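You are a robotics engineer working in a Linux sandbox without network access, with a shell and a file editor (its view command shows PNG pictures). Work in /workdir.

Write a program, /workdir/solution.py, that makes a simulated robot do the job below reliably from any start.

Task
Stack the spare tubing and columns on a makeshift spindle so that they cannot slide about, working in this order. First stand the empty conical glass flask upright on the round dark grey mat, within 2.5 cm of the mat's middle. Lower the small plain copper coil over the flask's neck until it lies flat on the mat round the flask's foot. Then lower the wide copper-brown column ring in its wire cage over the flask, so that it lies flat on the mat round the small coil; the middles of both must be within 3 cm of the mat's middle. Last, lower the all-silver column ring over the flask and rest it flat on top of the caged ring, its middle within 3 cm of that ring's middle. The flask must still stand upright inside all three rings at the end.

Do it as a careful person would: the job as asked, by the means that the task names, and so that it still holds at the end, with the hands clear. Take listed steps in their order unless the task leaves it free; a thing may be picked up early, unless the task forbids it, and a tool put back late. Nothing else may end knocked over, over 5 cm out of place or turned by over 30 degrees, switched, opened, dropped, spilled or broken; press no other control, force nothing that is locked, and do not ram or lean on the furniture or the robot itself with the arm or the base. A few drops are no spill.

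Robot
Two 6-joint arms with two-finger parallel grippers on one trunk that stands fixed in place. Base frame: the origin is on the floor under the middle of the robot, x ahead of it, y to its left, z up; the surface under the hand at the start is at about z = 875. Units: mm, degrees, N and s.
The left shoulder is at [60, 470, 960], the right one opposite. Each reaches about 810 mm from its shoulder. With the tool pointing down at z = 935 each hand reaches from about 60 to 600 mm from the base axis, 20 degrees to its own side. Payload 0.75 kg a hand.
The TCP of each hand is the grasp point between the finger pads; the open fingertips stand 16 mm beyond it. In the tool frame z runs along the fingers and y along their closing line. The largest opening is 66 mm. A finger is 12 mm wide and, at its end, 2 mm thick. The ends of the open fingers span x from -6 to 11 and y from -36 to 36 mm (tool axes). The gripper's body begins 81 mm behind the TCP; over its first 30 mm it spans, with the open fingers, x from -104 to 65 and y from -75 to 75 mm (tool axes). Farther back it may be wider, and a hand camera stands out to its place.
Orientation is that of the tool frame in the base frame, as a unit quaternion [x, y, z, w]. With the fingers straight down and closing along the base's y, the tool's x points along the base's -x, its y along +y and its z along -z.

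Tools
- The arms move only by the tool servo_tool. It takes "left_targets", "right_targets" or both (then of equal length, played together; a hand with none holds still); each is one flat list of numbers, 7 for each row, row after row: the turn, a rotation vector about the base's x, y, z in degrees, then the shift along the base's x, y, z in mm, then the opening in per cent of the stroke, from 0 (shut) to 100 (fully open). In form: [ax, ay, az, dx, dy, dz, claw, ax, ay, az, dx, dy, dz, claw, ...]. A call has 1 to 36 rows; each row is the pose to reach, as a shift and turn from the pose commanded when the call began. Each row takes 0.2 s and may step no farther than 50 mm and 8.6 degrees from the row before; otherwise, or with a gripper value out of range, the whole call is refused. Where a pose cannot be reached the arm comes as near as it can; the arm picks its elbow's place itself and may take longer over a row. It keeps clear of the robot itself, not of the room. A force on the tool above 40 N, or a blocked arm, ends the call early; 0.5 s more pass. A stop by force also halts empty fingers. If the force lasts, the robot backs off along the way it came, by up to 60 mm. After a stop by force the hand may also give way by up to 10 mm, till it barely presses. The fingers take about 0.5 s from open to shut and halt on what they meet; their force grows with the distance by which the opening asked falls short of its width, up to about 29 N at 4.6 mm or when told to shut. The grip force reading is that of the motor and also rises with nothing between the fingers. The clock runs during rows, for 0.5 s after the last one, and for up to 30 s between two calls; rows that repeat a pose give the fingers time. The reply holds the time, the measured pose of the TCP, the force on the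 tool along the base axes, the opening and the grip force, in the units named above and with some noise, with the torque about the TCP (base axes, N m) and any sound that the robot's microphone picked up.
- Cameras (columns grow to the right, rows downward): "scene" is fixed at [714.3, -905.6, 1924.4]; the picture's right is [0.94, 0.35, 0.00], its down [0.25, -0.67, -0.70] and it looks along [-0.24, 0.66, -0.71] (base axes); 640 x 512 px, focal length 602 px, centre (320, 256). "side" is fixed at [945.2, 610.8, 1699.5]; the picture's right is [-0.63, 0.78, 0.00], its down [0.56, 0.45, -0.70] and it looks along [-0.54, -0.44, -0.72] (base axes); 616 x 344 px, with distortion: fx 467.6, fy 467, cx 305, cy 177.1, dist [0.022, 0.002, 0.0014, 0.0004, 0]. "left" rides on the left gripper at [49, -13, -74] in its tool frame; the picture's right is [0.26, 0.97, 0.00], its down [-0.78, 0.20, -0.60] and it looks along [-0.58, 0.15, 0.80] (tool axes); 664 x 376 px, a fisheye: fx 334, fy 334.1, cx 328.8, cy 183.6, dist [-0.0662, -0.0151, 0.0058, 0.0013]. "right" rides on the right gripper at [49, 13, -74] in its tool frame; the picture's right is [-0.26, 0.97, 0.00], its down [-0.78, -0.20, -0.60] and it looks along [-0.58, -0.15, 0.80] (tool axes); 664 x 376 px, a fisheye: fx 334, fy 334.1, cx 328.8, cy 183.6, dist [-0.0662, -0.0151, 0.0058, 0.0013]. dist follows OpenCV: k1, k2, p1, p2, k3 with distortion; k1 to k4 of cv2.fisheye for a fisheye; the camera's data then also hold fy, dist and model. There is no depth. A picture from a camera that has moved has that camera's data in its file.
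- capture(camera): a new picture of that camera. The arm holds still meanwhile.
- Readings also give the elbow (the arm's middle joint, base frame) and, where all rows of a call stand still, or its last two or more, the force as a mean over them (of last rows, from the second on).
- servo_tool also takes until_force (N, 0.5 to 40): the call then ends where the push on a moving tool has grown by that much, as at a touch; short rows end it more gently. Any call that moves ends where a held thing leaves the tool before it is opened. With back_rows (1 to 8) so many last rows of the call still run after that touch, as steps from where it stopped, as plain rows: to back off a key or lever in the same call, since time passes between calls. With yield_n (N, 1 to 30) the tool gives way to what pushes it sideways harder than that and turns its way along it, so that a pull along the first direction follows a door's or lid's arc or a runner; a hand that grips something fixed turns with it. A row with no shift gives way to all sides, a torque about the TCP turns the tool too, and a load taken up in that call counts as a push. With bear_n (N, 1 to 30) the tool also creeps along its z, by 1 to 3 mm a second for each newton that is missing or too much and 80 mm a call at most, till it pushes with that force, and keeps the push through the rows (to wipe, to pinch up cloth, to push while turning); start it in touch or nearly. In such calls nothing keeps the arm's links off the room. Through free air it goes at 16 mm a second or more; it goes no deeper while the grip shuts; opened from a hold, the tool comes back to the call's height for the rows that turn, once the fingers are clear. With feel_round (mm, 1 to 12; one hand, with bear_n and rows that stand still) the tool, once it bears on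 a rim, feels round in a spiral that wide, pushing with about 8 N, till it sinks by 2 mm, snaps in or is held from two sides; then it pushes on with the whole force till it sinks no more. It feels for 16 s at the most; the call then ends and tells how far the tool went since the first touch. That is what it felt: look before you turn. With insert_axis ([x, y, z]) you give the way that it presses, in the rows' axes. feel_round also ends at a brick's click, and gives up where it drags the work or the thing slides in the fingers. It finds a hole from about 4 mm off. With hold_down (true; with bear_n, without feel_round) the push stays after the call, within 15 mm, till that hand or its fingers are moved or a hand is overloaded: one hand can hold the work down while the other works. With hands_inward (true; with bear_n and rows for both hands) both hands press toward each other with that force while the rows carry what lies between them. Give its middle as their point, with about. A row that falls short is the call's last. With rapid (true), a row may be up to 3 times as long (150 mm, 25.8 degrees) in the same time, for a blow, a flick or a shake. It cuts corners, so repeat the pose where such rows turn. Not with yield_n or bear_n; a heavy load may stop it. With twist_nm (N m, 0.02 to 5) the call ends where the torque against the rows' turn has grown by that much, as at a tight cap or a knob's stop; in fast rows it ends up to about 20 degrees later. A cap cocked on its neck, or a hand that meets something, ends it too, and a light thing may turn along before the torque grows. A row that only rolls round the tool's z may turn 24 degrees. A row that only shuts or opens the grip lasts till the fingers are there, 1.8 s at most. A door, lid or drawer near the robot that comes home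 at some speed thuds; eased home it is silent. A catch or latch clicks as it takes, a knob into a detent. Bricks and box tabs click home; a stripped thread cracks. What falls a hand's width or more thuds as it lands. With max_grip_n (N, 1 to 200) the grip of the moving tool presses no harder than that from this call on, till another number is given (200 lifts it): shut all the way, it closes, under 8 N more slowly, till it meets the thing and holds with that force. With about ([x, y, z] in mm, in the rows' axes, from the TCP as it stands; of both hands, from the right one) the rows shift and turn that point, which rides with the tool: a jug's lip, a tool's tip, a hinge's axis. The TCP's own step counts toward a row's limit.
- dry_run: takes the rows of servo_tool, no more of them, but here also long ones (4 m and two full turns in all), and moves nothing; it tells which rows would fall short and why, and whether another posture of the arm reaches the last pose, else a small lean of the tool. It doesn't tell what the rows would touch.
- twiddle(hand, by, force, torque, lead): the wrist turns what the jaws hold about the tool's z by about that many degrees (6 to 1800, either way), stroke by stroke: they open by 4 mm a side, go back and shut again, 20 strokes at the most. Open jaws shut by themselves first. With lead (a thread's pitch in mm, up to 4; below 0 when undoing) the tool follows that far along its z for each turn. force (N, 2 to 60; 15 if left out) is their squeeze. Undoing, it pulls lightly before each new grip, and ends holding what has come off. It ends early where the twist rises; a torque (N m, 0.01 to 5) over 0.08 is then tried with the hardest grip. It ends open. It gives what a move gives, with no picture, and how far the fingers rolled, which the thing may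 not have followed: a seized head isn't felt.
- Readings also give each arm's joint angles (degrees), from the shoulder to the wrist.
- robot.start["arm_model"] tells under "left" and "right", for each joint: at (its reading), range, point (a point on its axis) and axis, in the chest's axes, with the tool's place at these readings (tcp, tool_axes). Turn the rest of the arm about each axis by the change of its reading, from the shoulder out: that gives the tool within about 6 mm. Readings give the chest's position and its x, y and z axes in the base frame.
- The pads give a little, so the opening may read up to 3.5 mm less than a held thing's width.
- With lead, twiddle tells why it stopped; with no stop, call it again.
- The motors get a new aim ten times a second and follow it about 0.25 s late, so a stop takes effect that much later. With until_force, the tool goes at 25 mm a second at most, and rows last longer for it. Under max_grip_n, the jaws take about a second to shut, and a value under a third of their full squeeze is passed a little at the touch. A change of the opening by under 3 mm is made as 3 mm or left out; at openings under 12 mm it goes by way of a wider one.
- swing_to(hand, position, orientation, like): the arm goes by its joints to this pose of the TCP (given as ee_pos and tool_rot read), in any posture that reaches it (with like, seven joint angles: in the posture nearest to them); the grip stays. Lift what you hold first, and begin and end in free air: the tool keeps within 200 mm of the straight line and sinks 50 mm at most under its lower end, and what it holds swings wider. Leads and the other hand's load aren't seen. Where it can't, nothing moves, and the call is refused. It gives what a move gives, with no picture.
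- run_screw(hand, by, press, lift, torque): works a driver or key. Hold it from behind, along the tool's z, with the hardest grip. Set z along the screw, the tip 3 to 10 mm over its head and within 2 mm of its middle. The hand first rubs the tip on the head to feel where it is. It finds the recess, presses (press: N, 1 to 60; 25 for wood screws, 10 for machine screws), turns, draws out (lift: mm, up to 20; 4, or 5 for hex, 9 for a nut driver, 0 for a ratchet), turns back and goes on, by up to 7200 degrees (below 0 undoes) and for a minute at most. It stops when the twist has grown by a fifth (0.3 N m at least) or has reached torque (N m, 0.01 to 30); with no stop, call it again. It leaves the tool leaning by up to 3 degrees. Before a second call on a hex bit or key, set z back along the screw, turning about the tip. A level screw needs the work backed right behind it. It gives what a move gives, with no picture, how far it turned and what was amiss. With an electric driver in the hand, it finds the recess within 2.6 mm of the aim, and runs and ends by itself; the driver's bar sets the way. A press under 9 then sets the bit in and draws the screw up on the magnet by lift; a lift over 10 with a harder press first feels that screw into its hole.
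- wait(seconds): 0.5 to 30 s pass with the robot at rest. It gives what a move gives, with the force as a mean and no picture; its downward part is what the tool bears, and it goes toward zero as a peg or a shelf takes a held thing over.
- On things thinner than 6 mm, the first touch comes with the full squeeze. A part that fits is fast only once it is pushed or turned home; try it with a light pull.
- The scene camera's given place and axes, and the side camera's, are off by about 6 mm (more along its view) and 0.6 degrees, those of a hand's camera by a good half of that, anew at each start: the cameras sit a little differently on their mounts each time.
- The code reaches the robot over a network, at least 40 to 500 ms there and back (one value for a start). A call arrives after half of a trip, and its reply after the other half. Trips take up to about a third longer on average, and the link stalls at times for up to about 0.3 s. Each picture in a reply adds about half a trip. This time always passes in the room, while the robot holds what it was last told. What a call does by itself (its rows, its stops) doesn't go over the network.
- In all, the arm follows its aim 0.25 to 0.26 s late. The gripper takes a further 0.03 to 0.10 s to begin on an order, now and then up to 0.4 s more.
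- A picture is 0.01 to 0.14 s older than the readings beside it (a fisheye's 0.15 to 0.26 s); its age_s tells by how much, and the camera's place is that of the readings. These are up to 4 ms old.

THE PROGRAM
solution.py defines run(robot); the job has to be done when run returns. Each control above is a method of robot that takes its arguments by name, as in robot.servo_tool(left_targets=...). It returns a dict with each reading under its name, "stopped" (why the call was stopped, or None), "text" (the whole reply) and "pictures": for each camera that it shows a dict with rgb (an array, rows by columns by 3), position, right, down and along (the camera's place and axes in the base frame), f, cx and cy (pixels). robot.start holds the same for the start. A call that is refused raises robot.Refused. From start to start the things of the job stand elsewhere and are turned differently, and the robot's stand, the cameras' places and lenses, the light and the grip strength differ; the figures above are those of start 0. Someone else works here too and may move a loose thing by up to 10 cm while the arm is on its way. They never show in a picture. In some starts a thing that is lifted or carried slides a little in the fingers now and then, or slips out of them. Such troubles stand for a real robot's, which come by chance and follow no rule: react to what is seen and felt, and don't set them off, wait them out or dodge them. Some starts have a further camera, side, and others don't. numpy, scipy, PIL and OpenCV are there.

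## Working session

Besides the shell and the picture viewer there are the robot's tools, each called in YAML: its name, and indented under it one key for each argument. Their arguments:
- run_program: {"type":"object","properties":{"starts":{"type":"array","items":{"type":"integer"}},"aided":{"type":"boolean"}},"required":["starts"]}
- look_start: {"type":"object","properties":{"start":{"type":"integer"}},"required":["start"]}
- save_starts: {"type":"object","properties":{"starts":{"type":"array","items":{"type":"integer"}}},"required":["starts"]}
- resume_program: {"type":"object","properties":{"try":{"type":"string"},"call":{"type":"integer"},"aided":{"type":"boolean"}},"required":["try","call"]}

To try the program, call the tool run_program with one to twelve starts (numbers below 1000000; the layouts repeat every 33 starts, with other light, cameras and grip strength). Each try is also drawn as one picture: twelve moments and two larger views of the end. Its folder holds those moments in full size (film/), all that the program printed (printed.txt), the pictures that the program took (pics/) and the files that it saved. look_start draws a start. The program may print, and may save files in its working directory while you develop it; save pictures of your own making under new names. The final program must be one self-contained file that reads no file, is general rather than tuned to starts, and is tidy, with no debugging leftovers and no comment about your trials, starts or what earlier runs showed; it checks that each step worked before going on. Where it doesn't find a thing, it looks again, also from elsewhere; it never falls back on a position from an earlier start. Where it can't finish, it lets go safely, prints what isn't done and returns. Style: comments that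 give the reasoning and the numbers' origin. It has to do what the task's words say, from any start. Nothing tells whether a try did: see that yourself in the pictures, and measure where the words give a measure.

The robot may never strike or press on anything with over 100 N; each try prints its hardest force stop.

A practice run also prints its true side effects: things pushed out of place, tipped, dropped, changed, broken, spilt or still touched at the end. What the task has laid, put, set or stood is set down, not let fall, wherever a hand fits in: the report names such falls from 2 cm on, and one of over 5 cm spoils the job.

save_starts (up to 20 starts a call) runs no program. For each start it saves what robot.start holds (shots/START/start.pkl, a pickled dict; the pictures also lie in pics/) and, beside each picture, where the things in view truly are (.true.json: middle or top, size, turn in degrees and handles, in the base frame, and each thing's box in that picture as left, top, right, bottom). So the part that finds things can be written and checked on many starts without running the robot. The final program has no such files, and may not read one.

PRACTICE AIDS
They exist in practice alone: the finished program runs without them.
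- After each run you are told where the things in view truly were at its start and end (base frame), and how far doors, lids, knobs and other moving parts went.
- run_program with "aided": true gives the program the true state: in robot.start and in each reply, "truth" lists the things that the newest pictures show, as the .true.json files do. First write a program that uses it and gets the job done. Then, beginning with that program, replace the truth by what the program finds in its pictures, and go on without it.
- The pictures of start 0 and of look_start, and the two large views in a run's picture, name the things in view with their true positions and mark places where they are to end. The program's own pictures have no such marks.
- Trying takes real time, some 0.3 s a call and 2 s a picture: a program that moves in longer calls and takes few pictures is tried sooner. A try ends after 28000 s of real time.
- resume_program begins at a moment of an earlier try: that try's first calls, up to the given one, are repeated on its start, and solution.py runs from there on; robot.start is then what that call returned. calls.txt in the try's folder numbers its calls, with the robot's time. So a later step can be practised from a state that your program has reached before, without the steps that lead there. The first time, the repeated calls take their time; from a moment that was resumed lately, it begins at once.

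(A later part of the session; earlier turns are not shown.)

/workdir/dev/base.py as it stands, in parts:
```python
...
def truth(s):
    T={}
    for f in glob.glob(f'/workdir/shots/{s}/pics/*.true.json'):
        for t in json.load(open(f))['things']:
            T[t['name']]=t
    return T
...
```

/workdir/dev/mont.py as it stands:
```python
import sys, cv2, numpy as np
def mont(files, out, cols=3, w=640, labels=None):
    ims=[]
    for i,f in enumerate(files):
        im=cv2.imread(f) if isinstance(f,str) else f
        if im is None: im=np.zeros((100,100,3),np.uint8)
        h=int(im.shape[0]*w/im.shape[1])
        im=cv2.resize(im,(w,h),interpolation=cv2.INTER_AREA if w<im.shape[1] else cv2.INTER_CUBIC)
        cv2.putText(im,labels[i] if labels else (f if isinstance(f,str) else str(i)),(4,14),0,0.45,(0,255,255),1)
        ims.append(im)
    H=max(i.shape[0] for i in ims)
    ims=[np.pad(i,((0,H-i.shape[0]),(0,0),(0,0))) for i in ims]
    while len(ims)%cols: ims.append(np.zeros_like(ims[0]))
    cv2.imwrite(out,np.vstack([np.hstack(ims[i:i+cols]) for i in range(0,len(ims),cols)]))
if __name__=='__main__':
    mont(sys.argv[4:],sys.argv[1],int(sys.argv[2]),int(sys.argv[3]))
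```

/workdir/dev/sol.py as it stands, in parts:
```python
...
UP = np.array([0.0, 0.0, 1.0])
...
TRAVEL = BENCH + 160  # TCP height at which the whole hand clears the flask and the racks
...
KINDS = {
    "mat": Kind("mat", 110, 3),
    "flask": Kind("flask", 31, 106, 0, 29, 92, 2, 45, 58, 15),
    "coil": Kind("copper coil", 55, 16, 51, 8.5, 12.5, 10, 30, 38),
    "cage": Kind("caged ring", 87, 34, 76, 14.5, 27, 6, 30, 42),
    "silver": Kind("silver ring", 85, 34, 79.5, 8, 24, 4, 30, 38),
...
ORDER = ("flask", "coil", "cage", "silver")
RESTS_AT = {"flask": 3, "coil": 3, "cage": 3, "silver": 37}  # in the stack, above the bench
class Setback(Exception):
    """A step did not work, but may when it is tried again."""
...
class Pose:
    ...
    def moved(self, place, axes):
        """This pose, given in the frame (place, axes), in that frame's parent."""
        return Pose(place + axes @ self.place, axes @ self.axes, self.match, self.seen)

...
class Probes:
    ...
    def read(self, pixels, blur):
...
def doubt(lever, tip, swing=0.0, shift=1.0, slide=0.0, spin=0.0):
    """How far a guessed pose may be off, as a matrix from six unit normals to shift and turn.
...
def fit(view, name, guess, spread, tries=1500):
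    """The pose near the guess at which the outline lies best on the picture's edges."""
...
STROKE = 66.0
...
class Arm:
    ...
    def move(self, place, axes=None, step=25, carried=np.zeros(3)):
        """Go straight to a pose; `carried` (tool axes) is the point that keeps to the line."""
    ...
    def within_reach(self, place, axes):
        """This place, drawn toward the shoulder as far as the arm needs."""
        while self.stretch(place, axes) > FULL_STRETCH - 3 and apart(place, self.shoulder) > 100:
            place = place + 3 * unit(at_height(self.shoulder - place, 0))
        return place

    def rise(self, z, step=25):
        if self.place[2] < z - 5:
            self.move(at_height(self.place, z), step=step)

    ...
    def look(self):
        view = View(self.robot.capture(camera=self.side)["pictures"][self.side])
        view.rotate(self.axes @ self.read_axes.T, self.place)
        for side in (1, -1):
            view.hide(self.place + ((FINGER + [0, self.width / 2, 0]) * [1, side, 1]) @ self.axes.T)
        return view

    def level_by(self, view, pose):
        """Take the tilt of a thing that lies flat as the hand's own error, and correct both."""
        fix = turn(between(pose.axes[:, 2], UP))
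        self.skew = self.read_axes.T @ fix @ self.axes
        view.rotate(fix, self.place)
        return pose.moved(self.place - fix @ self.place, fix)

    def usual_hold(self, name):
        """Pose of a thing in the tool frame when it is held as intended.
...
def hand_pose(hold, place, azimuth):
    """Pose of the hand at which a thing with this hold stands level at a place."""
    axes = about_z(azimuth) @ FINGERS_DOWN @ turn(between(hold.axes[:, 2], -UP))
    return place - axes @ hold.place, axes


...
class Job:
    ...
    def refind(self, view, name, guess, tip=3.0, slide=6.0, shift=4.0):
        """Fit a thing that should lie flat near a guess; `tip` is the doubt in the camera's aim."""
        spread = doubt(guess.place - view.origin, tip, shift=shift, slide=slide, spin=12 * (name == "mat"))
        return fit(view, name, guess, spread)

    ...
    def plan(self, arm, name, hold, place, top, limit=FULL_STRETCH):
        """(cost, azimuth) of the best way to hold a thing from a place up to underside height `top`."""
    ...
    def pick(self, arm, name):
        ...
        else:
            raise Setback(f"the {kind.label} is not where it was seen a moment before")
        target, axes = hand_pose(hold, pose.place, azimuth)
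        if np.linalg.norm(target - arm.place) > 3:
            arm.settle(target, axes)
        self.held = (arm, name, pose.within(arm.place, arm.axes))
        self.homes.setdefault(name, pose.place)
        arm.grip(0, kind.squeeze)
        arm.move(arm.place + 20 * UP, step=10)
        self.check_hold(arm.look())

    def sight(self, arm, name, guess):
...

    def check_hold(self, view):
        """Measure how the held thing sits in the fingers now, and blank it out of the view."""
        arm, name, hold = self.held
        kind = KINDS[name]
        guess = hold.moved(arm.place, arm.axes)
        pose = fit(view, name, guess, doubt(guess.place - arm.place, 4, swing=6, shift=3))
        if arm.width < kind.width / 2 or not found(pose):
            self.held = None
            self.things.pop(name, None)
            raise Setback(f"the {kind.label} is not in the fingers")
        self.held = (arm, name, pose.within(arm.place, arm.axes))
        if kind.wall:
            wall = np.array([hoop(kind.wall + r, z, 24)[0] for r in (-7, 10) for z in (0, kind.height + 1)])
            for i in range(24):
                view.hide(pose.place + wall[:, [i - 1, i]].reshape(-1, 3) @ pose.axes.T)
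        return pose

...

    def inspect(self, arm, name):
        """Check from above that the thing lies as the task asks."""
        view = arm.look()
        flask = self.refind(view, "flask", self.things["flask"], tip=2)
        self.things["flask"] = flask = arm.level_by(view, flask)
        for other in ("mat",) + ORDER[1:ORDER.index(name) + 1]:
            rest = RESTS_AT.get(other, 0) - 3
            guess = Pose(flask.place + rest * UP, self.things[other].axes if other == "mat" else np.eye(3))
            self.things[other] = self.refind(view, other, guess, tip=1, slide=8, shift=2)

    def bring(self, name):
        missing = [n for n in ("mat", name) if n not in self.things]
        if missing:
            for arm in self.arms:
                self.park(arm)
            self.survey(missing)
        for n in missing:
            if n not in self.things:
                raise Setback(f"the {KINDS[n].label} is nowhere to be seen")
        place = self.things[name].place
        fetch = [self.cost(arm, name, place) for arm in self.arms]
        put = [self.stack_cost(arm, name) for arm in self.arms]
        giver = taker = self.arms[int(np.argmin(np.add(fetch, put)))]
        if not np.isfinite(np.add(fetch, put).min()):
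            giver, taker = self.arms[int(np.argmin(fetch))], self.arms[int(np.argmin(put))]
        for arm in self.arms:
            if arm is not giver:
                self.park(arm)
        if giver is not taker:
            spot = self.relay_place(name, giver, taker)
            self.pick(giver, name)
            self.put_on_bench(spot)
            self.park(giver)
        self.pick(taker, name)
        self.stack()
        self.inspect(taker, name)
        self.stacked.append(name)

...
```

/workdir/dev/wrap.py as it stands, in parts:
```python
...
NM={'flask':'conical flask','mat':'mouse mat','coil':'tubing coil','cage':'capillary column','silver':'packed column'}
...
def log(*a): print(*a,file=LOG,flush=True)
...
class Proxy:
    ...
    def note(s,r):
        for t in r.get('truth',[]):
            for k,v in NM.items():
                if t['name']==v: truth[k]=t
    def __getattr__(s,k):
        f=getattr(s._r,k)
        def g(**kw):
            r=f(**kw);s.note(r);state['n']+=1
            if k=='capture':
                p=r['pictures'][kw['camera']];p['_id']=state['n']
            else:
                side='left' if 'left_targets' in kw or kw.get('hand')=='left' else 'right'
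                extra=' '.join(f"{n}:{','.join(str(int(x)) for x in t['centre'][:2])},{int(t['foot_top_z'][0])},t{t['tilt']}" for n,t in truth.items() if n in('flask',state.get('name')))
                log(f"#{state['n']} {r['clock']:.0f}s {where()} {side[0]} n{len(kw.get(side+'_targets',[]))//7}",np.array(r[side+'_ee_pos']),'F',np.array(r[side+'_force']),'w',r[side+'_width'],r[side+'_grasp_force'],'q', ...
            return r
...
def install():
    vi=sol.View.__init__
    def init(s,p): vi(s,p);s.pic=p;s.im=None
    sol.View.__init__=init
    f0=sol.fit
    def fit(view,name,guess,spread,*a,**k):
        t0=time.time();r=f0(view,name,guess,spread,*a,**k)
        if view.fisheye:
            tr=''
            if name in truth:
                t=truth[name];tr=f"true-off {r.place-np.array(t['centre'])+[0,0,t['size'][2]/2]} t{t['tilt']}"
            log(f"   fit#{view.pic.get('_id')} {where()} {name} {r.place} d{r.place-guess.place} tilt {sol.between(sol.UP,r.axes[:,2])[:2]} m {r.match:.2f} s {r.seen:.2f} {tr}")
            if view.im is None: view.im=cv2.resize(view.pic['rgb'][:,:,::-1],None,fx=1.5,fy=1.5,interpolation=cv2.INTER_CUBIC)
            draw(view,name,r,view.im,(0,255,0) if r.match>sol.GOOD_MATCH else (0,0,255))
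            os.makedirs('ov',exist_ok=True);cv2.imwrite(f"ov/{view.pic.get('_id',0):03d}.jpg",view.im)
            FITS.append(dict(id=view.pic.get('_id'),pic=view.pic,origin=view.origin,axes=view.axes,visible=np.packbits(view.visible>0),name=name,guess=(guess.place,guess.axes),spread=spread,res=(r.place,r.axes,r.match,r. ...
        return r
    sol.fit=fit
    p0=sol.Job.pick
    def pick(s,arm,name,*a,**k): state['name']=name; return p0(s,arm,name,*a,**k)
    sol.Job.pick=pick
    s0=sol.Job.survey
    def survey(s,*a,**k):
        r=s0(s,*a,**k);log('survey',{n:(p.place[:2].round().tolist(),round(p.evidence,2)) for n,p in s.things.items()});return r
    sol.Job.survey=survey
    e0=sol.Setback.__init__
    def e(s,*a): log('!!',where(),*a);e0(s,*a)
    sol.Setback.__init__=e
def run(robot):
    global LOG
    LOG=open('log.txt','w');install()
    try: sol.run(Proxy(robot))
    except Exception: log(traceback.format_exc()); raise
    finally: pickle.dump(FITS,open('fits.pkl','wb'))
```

View /workdir/runs/008_start0/film.png

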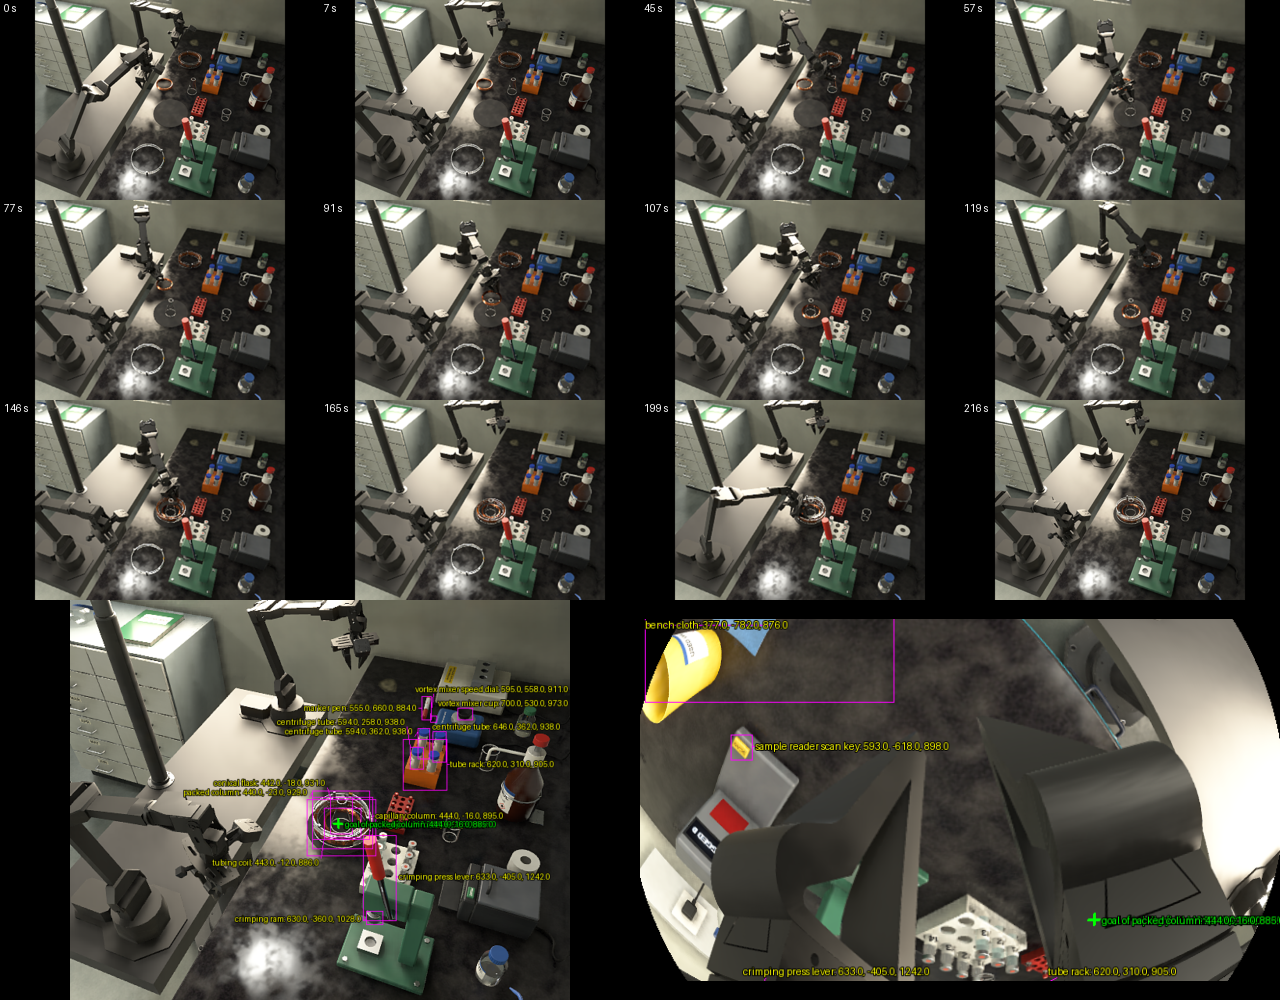

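```bash
cd /workdir; grep -n "" runs/008_start0/log.txt | sed -n '38,200p' | sed 's/^[0-9]*://; s/ q \[[^]]*\]//; s/settle\/move//; s/find_near\/refind/fn/' | cut -c1-170
```

```text
#37 82s pick/move l n4 [282.9 249.2 910.1] F [  0.6   1.1 -11.9] w 8.3 28.4  flask:442,-18,878,t0 coil:321,204,892,t0 
   fit#38 pick/check_hold coil [317.4 215.  889.7] d[-3.1 -1.7  0.7] tilt [-0.2 -0.3] m 0.50 s 0.49 true-off [-3.6 11.  -2.3] t0
#39 85s stack/lift/rise/move l n7 [ 283.2  247.3 1036.9] F [  0.2   0.  -10.8] w 8.3 29.4  flask:442,-18,878,t0 coil:322,206,1020,t1 
#40 88s stack/carry/ l n13 [ 424.7   41.9 1029.4] F [-14.3  20.3  -9.6] w 8.3 29.2  flask:442,-18,878,t0 coil:415,-10,1001,t4 
   fit#41 stack/check_hold coil [ 415.7   -5.1 1008.1] d[-0.5  0.6 -0.6] tilt [1.9 1.2] m 0.47 s 0.47 true-off [0.7 4.9 1.1] t4
   fit#41 stack/fn flask [439.8 -22.1 875.9] d[ -5.8 -10.2   0.4] tilt [-2.5  1.2] m 0.46 s 0.60 true-off [-2.2 -4.1 -2.1] t0
#42 91s stack/carry/ l n3 [ 454.9   41.3 1011.2] F [-7.7  8.4 -0.8] w 8.3 29.3  flask:442,-18,878,t0 coil:444,-12,990,t2 
#43 92s stack/carry/ l n5 [453.1  38.7 958.5] F [ 3.3 -3.3  6.1] w 8.3 29.1  flask:442,-18,878,t0 coil:441,-16,939,t0 
   fit#44 stack/check_hold coil [444.4  -8.9 938.5] d[ 0.1  0.1 -0.2] tilt [-0.6 -0.6] m 0.47 s 0.47 true-off [3.4 7.1 0.5] t0
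   fit#44 stack/refind flask [445.7 -12.3 877.8] d[2.7 3.2 4.2] tilt [ 0.2 -1. ] m 0.42 s 0.24 true-off [ 3.7  5.7 -0.2] t0
#45 96s stack/set_down/carry/ l n7 [455.6  45.2 906.9] F [ 1.3 -3.6  4.6] w 8.3 29.7  flask:442,-18,878,t0 coil:443,-10,886,t1 
#46 97s stack/set_down/move l n2 [456.1  43.4 901.4] F [-12.3  17.4  -2.5] w 8.3 28.5  flask:442,-18,878,t0 coil:443,-12,880,t1 
#47 98s stack/set_down/move l n2 [456.1  43.5 899.4] F [0.5 0.7 4.6] w 8.3 29.2  flask:442,-18,878,t0 coil:443,-12,878,t1 
#48 100s stack/set_down/move l n2 [456.7  42.7 897.9] F [ 3.5 -3.7  8.7] w 8.3 28.5  flask:442,-18,878,t0 coil:443,-13,878,t0 
#49 101s stack/set_down/move l n2 [457.   43.  897.6] F [ 6.4 -8.9 13.5] w 8.3 28.9  flask:442,-18,878,t0 coil:443,-13,878,t0 
#50 103s stack/set_down/grip l n3 [454.4  43.4 892.1] F [ 3.9 -4.4  6.4] w 18.2 0.0  flask:442,-18,878,t0 coil:443,-13,878,t0 
#51 104s stack/set_down/move l n5 [455.1  40.5 929.8] F [-1.9  3.  -9.1] w 18.2 0.0  flask:442,-18,878,t0 coil:443,-13,878,t0 
#52 106s stack/set_down/move l n6 [ 457.2   35.5 1046.3] F [-17.1  20.3 -10.8] w 18.2 0.1  flask:442,-18,878,t0 coil:443,-13,878,t0 
   fit#53 inspect/refind flask [444.8 -13.7 883.5] d[-0.8 -1.4  5.6] tilt [ 0.  -1.7] m 0.46 s 0.26 true-off [2.8 4.3 5.5] t0
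   fit#53 inspect/refind mat [438.4 -13.2 876.9] d[-1.7  0.6 -4. ] tilt [ 0.4 -0.7] m 0.50 s 0.51 true-off [-3.6  2.8  2.4] t0
   fit#53 inspect/refind coil [440.9  -9.1 879. ] d[ 0.8  4.8 -5. ] tilt [1.7 1. ] m 0.45 s 0.47 true-off [-2.1  3.9  1. ] t0
#54 113s pick/move l n22 [ 341.1  488.5 1042.2] F [14.1 -3.   1.5] w 42.4 0.2  flask:442,-18,878,t0 cage:409,518,875,t0 
   fit#55 pick/sight/fn cage [392.7 509.9 866.2] d[-18.2  -7.1  -8.8] tilt [-3.   3.3] m 0.38 s 0.71 true-off [-16.3  -8.1  -8.8] t0
#56 116s pick/ l n5 [329.3 490.8 949. ] F [ 2.2 -1.8  6.4] w 42.4 0.1  flask:442,-18,878,t0 cage:409,518,875,t0 
   fit#57 pick/sight/fn cage [401.9 520.9 872.6] d[-0.7  1.8  1.9] tilt [ 0.3 -0.6] m 0.41 s 0.66 true-off [-7.1  2.9 -2.4] t0
#58 119s pick/ l n5 [332.3 488.6 902.6] F [ 3.1 -1.   6.9] w 42.4 0.1  flask:442,-18,878,t0 cage:409,518,875,t0 
   fit#59 pick/sight/fn cage [400.3 522.3 873. ] d[-0.8  1.8  1.3] tilt [ 0.1 -0. ] m 0.39 s 0.55 true-off [-8.7  4.3 -2. ] t0
#60 122s pick/ l n2 [331.5 491.8 903.9] F [12.7 -2.9 -4.2] w 42.4 0.0  flask:442,-18,878,t0 cage:409,518,875,t0 
#61 123s pick/grip l n3 [330.1 492.9 904.3] F [12.9 -2.5  0.1] w 16.9 29.3  flask:442,-18,878,t0 cage:407,527,875,t1 
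#62 125s pick/move l n4 [329.8 492.9 923.1] F [ -0.2  -0.9 -10.1] w 16.9 29.3  flask:442,-18,878,t0 cage:406,527,894,t1 
   fit#63 pick/check_hold cage [397.5 530.6 892.8] d[-1.   7.2  0.9] tilt [ 0.2 -0.7] m 0.37 s 0.46 true-off [-8.5  3.6 -2.2] t1
#64 128s stack/lift/rise/move l n6 [ 334.4  491.4 1047.4] F [-0.3  0.1 -9.8] w 16.9 29.2  flask:442,-18,878,t0 cage:407,529,1019,t1 
#65 134s stack/carry/ l n26 [ 377.   143.8 1040.8] F [-8.1 14.2 -6.2] w 16.6 28.6  flask:442,-18,878,t0 cage:398,66,999,t4 
#66 136s stack/carry/ l n5 [ 399.5   68.3 1042.7] F [-9.5 16.4 -6.5] w 16.6 29.0  flask:442,-18,878,t0 cage:398,-12,1000,t4 
   fit#67 stack/check_hold cage [ 398.1   -7.1 1011.1] d[-0.5  1.8 -0.7] tilt [ 0.6 -0.6] m 0.35 s 0.46 true-off [0.1 4.9 2.1] t4
   fit#67 stack/fn flask [440.8 -23.2 879.8] d[ 0.7 -9.4 -4.1] tilt [-2.8  0.8] m 0.47 s 0.91 true-off [-1.2 -5.2  1.8] t0
   fit#67 stack/aim/refind coil [444.7 -10.6 875.7] d[ 1.5  4.6 -0.5] tilt [0.2 0. ] m 0.40 s 0.40 true-off [ 1.7  2.4 -2.3] t0
#68 139s stack/carry/ l n4 [ 444.4   64.1 1026.3] F [-14.1  16.9  -6.6] w 16.6 29.2  flask:442,-18,878,t0 cage:441,-17,991,t2 
#69 142s stack/carry/ l n6 [448.2  70.1 966.9] F [ 2.4 -4.7  5.8] w 16.6 29.5  flask:442,-18,878,t0 cage:443,-13,933,t1 
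#70 143s stack/carry/ l n2 [448.4  64.5 964.6] F [-13.   17.5  -4.6] w 16.6 29.1  flask:442,-18,878,t0 cage:444,-18,930,t2 
   fit#71 stack/check_hold cage [446.8 -11.4 933.6] d[ 0.3 -0.2 -0.1] tilt [ 0.1 -0.6] m 0.34 s 0.46 true-off [2.8 6.6 0.6] t2
   fit#71 stack/refind flask [445.4 -11.9 880.9] d[2.2 3.3 4.7] tilt [-0.8 -0.7] m 0.55 s 0.31 true-off [3.4 6.1 2.9] t0
#72 146s stack/set_down/carry/ l n6 [446.6  68.4 923.7] F [ 2.2 -5.3  5.2] w 16.6 28.8  flask:442,-18,878,t0 cage:441,-15,888,t2 
#73 148s stack/set_down/move l n2 [449.2  69.1 919.9] F [ 1.8 -2.3  5. ] w 16.6 29.2  flask:442,-18,878,t0 cage:443,-14,884,t2 
#74 149s stack/set_down/move l n2 [449.5  69.6 913.5] F [ 3.6 -6.1  5.4] w 16.6 28.9  flask:442,-18,878,t0 cage:442,-14,878,t2 
#75 150s stack/set_down/move l n2 [450.6  67.3 912. ] F [-12.7  17.3  -2.1] w 16.6 28.8  flask:442,-18,878,t0 cage:444,-16,877,t2 
#76 151s stack/set_down/move l n2 [449.3  67.9 907.9] F [-1.   1.   3.8] w 16.4 29.5  flask:442,-18,878,t0 cage:444,-16,878,t0 
#77 153s stack/set_down/move l n2 [449.5  68.  907.8] F [ 6.7 -9.2 11.4] w 16.4 28.5  flask:442,-18,878,t0 cage:444,-16,878,t0 
#78 154s stack/set_down/grip l n3 [448.5  69.  904.5] F [ 2.5 -3.1  5.2] w 26.5 0.1  flask:442,-18,878,t0 cage:444,-16,878,t0 
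#79 156s stack/set_down/move l n5 [448.4  68.3 944.2] F [-1.7  1.1 -8.7] w 26.5 0.1  flask:442,-18,878,t0 cage:444,-16,878,t0 
#80 158s stack/set_down/move l n5 [ 449.6   66.1 1039.2] F [-12.1  16.1  -8.7] w 26.5 0.2  flask:442,-18,878,t0 cage:444,-16,878,t0 
   fit#81 inspect/refind flask [444.5 -17.5 877.8] d[-0.9 -5.6 -3.1] tilt [-0.6 -0.7] m 0.50 s 0.28 true-off [ 2.5  0.5 -0.2] t0
   fit#81 inspect/refind mat [441.5 -13.1 877.9] d[-1.   2.7  3.9] tilt [-2.4 -1.6] m 0.40 s 0.59 true-off [-0.5  2.9  3.4] t0
   fit#81 inspect/refind coil [443.7  -9.8 877.8] d[1.1 5.9 0.8] tilt [-0.1 -0.5] m 0.43 s 0.63 true-off [ 0.7  3.2 -0.2] t0
   fit#81 inspect/refind cage [444.  -13.1 877.7] d[1.5 2.7 0.7] tilt [-0.9 -0.2] m 0.40 s 0.66 true-off [ 0.   2.9 -0.3] t0
#82 165s park/move l n24 [ 320.1  469.7 1114. ] F [12.  -1.1  6.6] w 26.5 0.0  flask:442,-18,878,t0 cage:444,-16,878,t0 
#83 168s pick/move r n11 [ 366.4 -374.2 1035.8] F [0.7 1.3 6.3] w 38.0 0.1  flask:442,-18,878,t0 silver:437,-353,875,t0 
   fit#84 pick/sight/fn silver [ 437.2 -361.1  874.1] d[ -4.9 -11.7  -0.9] tilt [1.1 0.7] m 0.42 s 0.71 true-off [ 0.2 -8.1 -0.9] t0
#85 171s pick/ r n5 [ 361.4 -386.9  946.6] F [0.4 1.8 7.5] w 38.0 0.1  flask:442,-18,878,t0 silver:437,-353,875,t0 
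   fit#86 pick/sight/fn silver [ 440.5 -363.7  874. ] d[ 1.3  0.5 -0.8] tilt [-0.5 -1. ] m 0.43 s 0.61 true-off [  3.5 -10.7  -1. ] t0
#87 174s pick/ r n5 [ 363.1 -387.3  899.1] F [2.4 0.1 7.3] w 38.0 0.0  flask:442,-18,878,t0 silver:437,-353,875,t0 
   fit#88 pick/sight/fn silver [ 440.5 -362.9  873.9] d[1.2 0.2 1. ] tilt [-0.  -0.1] m 0.43 s 0.57 true-off [ 3.5 -9.9 -1.1] t0
#89 178s pick/grip r n3 [ 362.6 -387.6  898.4] F [3.7 2.9 6.3] w 9.9 28.7  flask:442,-18,878,t0 silver:437,-357,875,t0 
#90 179s pick/move r n4 [ 362.7 -387.   917.3] F [  0.    0.3 -11.4] w 9.9 29.3  flask:442,-18,878,t0 silver:437,-356,894,t0 
   fit#91 pick/check_hold silver [ 440.4 -366.2  894. ] d[ 0.6 -3.9  2.3] tilt [0.3 0. ] m 0.39 s 0.53 true-off [  3.4 -10.2  -1. ] t0
#92 183s stack/lift/rise/move r n6 [ 364.7 -386.9 1036.3] F [  2.4   1.6 -10.2] w 9.9 29.4  flask:442,-18,878,t0 silver:440,-357,1013,t1 
#93 188s stack/carry/ r n20 [ 399.8  -99.3 1037. ] F [ -9.9 -15.4  -6.2] w 9.9 28.7  flask:442,-18,878,t0 silver:392,-15,1012,t1 
   fit#94 stack/check_hold silver [ 403.   -15.3 1011. ] d[ 3.1  3.6 -2.3] tilt [0.5 3.5] m 0.35 s 0.53 true-off [11.  -1.3 -3. ] t1
   fit#94 stack/fn flask [448.5 -22.7 868.7] d[ 6.  -7.  -8.3] tilt [-0.9  1.2] m 0.53 s 0.66 true-off [ 6.5 -4.7 -9.3] t0
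   fit#94 stack/aim/refind cage [453.  -19.8 874.5] d[1.1 0.3 3.6] tilt [ 1.1 -0.4] m 0.40 s 0.43 true-off [ 9.  -3.8 -3.5] t0
#95 191s stack/carry/ r n4 [ 447.3 -104.2 1015.5] F [-12.5 -14.4  -4.7] w 9.9 28.9  flask:442,-18,878,t0 silver:440,-20,984,t3 
#96 193s stack/carry/ r n5 [ 448.2 -106.8  964.1] F [1.4 1.8 5.8] w 9.9 29.2  flask:442,-18,878,t0 silver:440,-22,932,t4 
#97 194s stack/carry/ r n2 [ 448.6 -102.9  959.6] F [-11.7 -15.6  -4.4] w 9.9 29.1  flask:442,-18,878,t0 silver:440,-18,928,t4 
   fit#98 stack/check_hold silver [453.  -19.1 934.1] d[0.1 0.  1. ] tilt [-0.8  0.2] m 0.33 s 0.54 true-off [13.  -1.1  0.1] t4
   fit#98 stack/refind flask [451.1 -23.2 877.7] d[-0.8 -3.1  6.8] tilt [ 0.3 -0.8] m 0.55 s 0.34 true-off [ 9.1 -5.2 -0.3] t0
#99 197s stack/set_down/carry/ r n3 [ 447.4 -106.9  941.9] F [10.6 14.6  0. ] w 9.9 28.8  flask:442,-18,878,t0 silver:439,-22,912,t3 
#100 199s stack/set_down/move r n2 [ 447.5 -107.1  940.1] F [-3.2 -2.9  1.2] w 9.9 29.4  flask:442,-18,878,t0 silver:439,-22,912,t3 
#101 200s stack/set_down/move r n2 [ 447.9 -106.9  939.5] F [-0.1  0.9  6.4] w 9.9 29.1  flask:442,-18,878,t0 silver:439,-22,911,t3 
#102 201s stack/set_down/move r n2 [ 448.4 -107.3  936.7] F [0.2 0.3 6.8] w 9.9 28.9  flask:442,-18,878,t0 silver:440,-22,911,t2 
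#103 202s stack/set_down/move r n2 [ 448.7 -107.8  934.3] F [ 5.5  6.5 11.2] w 10.1 29.0  flask:442,-18,878,t0 silver:440,-23,911,t1 
#104 205s stack/set_down/grip r n3 [ 449.  -108.2  934.7] F [3.1 3.2 1.5] w 20.0 0.0  flask:442,-18,878,t0 silver:440,-23,912,t0 
#105 207s stack/set_down/move r n5 [ 448.2 -107.9  968.2] F [-0.5 -0.5 -8. ] w 20.0 0.1  flask:442,-18,878,t0 silver:440,-23,912,t0 
#106 209s stack/set_down/move r n6 [ 449.3 -104.9 1074. ] F [ -9.4 -13.   -9.4] w 20.0 0.0  flask:442,-18,878,t0 silver:440,-23,912,t0 
   fit#107 inspect/refind flask [476.  -17.2 890.2] d[24.9  6.  12.5] tilt [ 1.4 -3.8] m 0.15 s 0.47 true-off [34.   0.8 12.2] t0
   fit#107 inspect/refind mat [432.8 -11.  881.1] d[-30.8  10.9  -2.6] tilt [-4.8  2.2] m 0.30 s 0.57 true-off [-9.2  5.   6.6] t0
   fit#107 inspect/refind coil [439.3 -17.1 872.5] d[-24.3   4.8 -14.2] tilt [-3.1  3. ] m 0.51 s 0.42 true-off [-3.7 -5.1 -5.5] t0
   fit#107 inspect/refind cage [439.5 -22.4 873.9] d[-24.1  -0.5 -12.8] tilt [-1.1  3.2] m 0.23 s 0.61 true-off [-4.5 -6.4 -4.1] t0
   fit#107 inspect/refind silver [437.9 -28.1 915. ] d[-25.7  -6.2  -5.7] tilt [-2.6  5. ] m 0.30 s 0.61 true-off [-2.1 -5.1  3. ] t0
#108 216s park/move r n23 [ 318.9 -471.8 1113.9] F [12.1  1.6  8.8] w 20.0 0.1  flask:442,-18,878,t0 silver:440,-23,912,t0 
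```

```bash
cd /workdir && python dev/mont.py dev/m1.png 2 900 runs/008_start0/ov/0{63,67,91,94,98}.jpg runs/008_start0/ov/107.jpg
```

```text
(no output)
```

View /workdir/dev/m1.png

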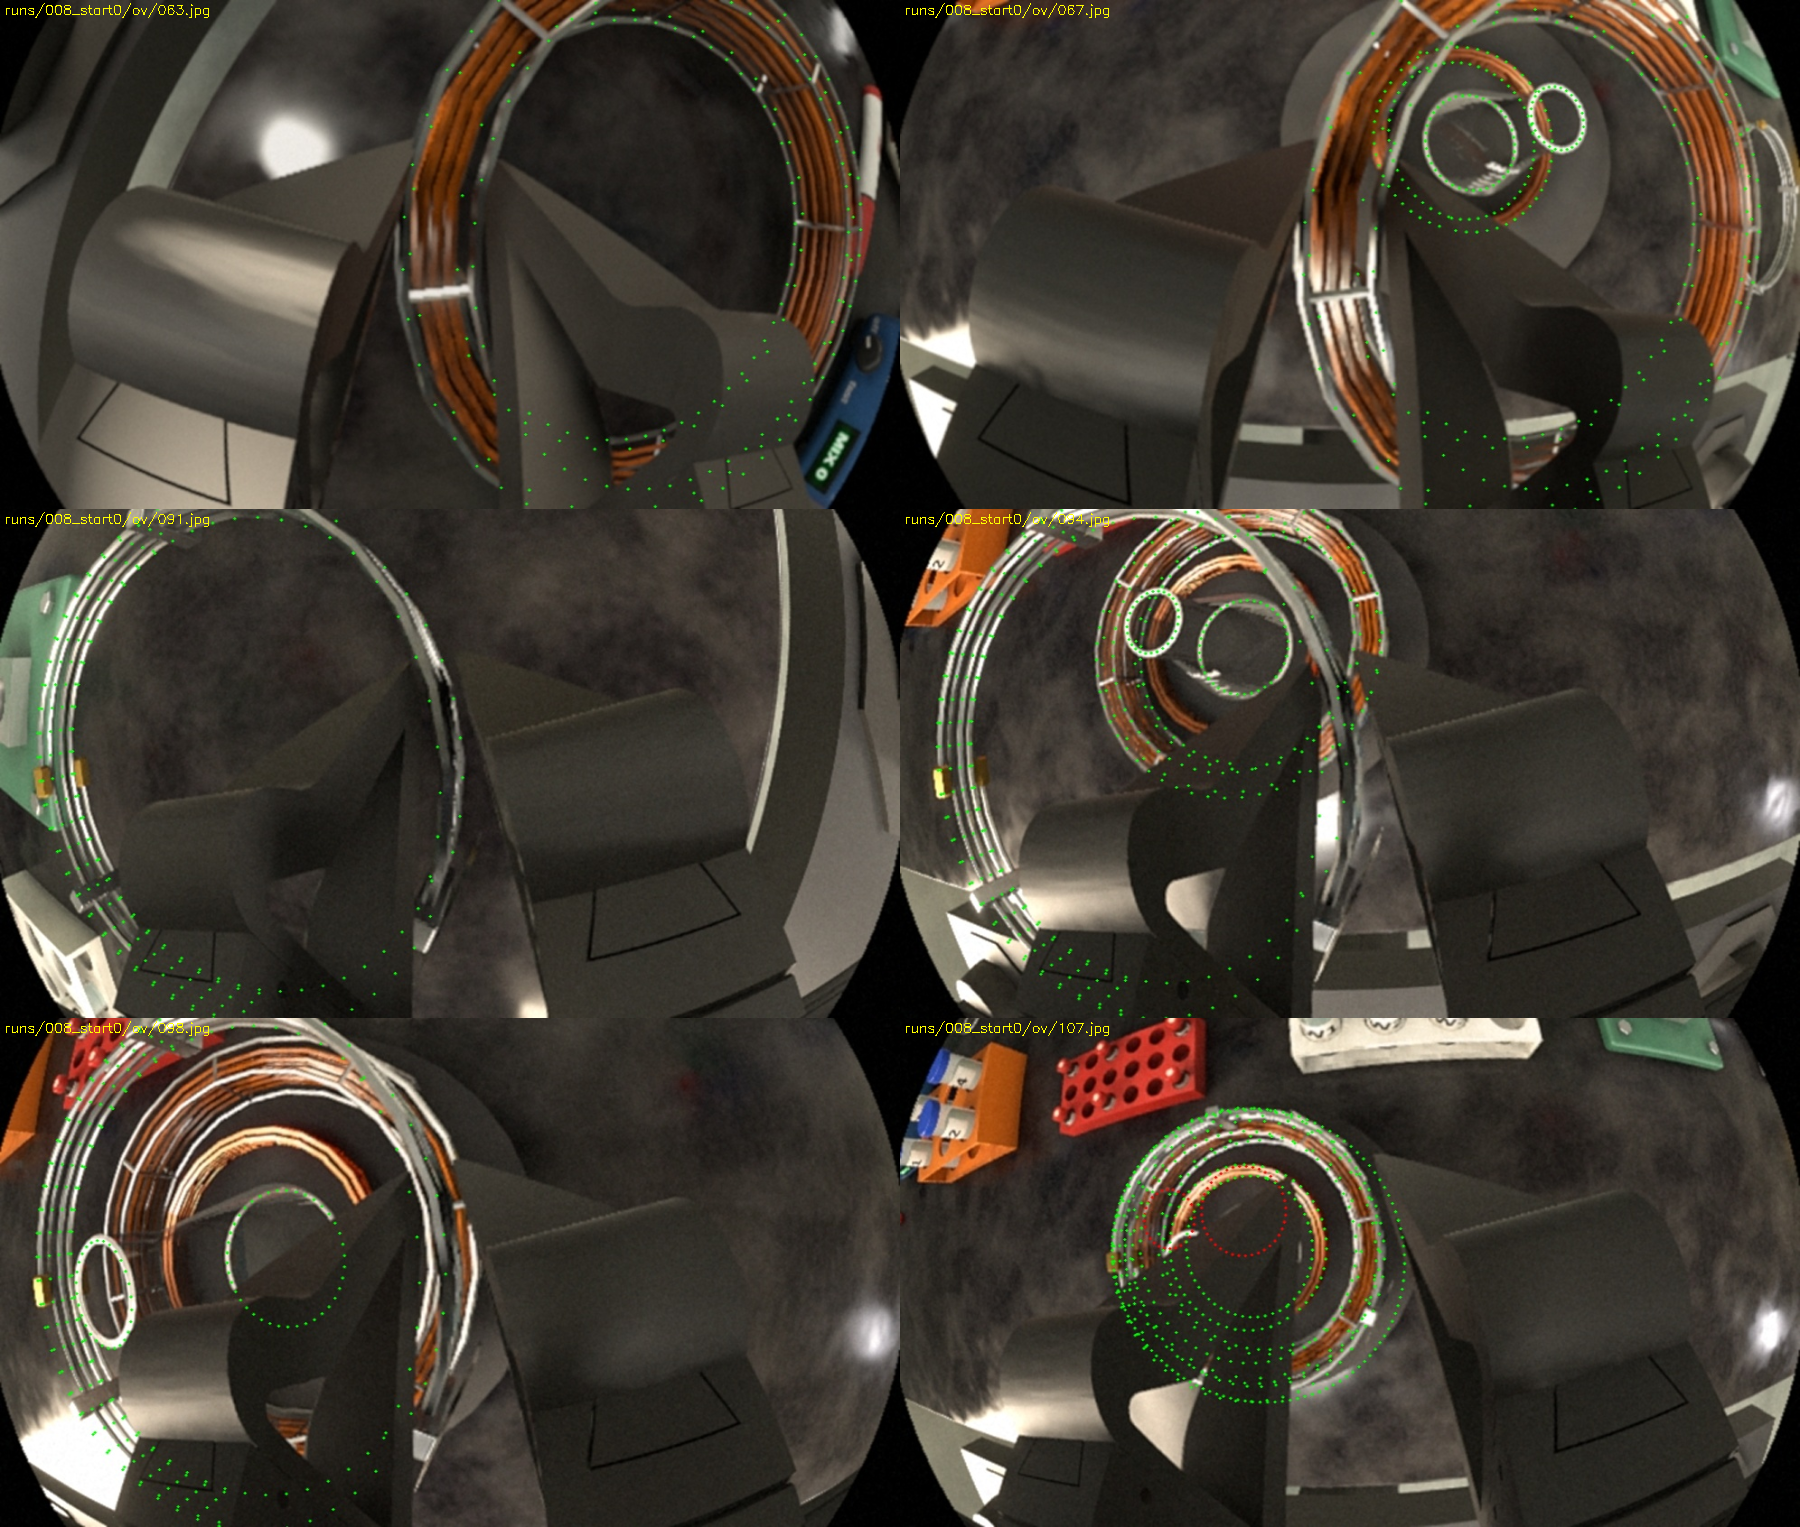

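```bash
cd /workdir/dev && python - <<'EOF'
s=open('sol.py').read()
s=s.replace('''        arm.move(arm.place + 20 * UP, step=10)
        self.check_hold(arm.look())
''','''        arm.move(arm.place + 20 * UP, step=10)
        self.check_hold(arm.look(), doubt(pose.place - target, 2, swing=6, shift=3))
''')
s=s.replace('''    def check_hold(self, view):
        """Measure how the held thing sits in the fingers now, and blank it out of the view."""
        arm, name, hold = self.held
        kind = KINDS[name]
        guess = hold.moved(arm.place, arm.axes)
        pose = fit(view, name, guess, doubt(guess.place - arm.place, 4, swing=6, shift=3))
''','''    def check_hold(self, view, spread=None):
        """Measure how the held thing sits in the fingers now, and blank it out of the view."""
        arm, name, hold = self.held
        kind = KINDS[name]
        guess = hold.moved(arm.place, arm.axes)
        lever = guess.place - arm.place
        pose = fit(view, name, guess, doubt(lever, 0.5, swing=1, shift=0.5) if spread is None else spread)
        if pose.match < 0.85 * hold.match:  # it may have slid; a near miss must not be taken for that
            slid = fit(view, name, guess, doubt(lever, 6, swing=6, shift=4), 4000)
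            pose = slid if slid.match > pose.match + 0.04 else pose
''')
i=s.index("    def inspect(self, arm, name):");j=s.index("    def bring(self, name):")
s=s[:i]+'''    def inspect(self, arm, name):
        """Check from above, between the open fingers, that the stack is as the task asks."""
        place, hold = self.things["flask"].place, arm.usual_hold("flask")
        azimuth = self.plan(arm, "flask", hold, place, place[2])[1]
        target, axes = hand_pose(hold, place + 110 * UP, azimuth)
        arm.rise(TRAVEL)
        arm.opening = STROKE
        arm.move(arm.within_reach(target, axes), axes)
        view = arm.look()
        flask = self.refind(view, "flask", self.things["flask"], tip=2)
        self.things["flask"] = flask = arm.level_by(view, flask)
        for other in ("mat",) + ORDER[1:ORDER.index(name) + 1]:
            rest = RESTS_AT.get(other, 0) - 3
            guess = Pose(flask.place + rest * UP, self.things[other].axes if other == "mat" else np.eye(3))
            self.things[other] = self.refind(view, other, guess, tip=1, slide=8, shift=2)

'''+s[j:]
open('sol.py','w').write(s)
w=open('wrap.py').read()
w=w.replace("for n,t in truth.items() if n in('flask',state.get('name')))","for n,t in truth.items() if n in('flask',state.get('name')))")
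w=w.replace('''            for k,v in NM.items():
                if t['name']==v: truth[k]=t
''','''            for k,v in NM.items():
                if t['name']==v:
                    o=truth.get(k)
                    if o and k!=state.get('held') and (np.linalg.norm(np.subtract(o['centre'],t['centre']))>6 or abs(o['tilt']-t['tilt'])>5): log('** moved',k,o['centre'],'->',t['centre'],'tilt',t['tilt'],'at call',state['n']+1)
                    truth[k]=t
''')
w=w.replace('''            r=f(**kw);s.note(r);state['n']+=1
''','''            j=state.get('job');state['held']=j.held[1] if j and j.held else None
            r=f(**kw);s.note(r);state['n']+=1
''')
w=w.replace("    e0=sol.Setback.__init__","    j0=sol.Job.__init__\n    def ji(s,*a): j0(s,*a);state['job']=s\n    sol.Job.__init__=ji\n    e0=sol.Setback.__init__")
w=w.replace("    finally: pickle.dump","    finally:\n        log('END',{k:(t['centre'],t['tilt']) for k,t in truth.items()})\n        pickle.dump")
open('wrap.py','w').write(w)
EOF
cat > rs.py <<'EOF'
"""summary of runs: python rs.py 009"""
import sys,glob,re,collections,numpy as np,ast
for pat in sys.argv[1:]:
  for d in sorted(glob.glob(f'/workdir/runs/{pat}*'),key=lambda d:(d.split('/')[-1][:3],int(d.split('start')[-1]))):
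    try: L=open(d+'/log.txt').read().split('\n')
    except FileNotFoundError: continue
    print('==',d.split('/')[-1],[l for l in L if l.startswith('#')][-1].split()[:2])
    low=[]
    for l in L:
        if l.startswith(('!!','**','Trace')) or 'thud' in l or 'Error' in l: print('  ',l[:230])
        m=re.match(r'\s+fit#(\d+) (\S+) (\w+) .* m ([\d.]+) s ([\d.]+)',l)
        if m and (float(m[4])<0.3 or float(m[5])<0.25): low.append(f"{m[1]}:{m[2].replace('/refind','').replace('/find_near','')[-14:]}:{m[3]} {m[4]}/{m[5]}")
        if l.startswith('END'):
            T=ast.literal_eval(l[4:])
            if len(T)==5:
                c={k:np.array(v[0]) for k,v in T.items()};o=lambda a,b:int(round(np.hypot(*(c[a]-c[b])[:2])))
                print('   end: flask',o('flask','mat'),'coil',o('coil','mat'),'cage',o('cage','mat'),'silver',o('silver','cage'),'z',[int(c[k][2]) for k in('flask','coil','cage','silver')],'tilt',[T[k][1] for k in('flask','coil','cage','silver')])
    if low: print('   low:','; '.join(low[:14]))
EOF
python rs.py 008; python -c "import wrap"
```

```text
== 008_start0 ['#108', '216s']
   low: 44:stack:flask 0.42/0.24; 107:inspect:flask 0.15/0.47; 107:inspect:cage 0.23/0.61
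== 008_start4 ['#150', '237s']
   low: 124:inspect:flask 0.15/0.51; 124:inspect:mat 0.25/0.58; 139:stack:flask 0.50/0.22; 149:inspect:flask 0.16/0.47; 149:inspect:cage 0.28/0.56; 149:inspect:silver 0.29/0.53
```

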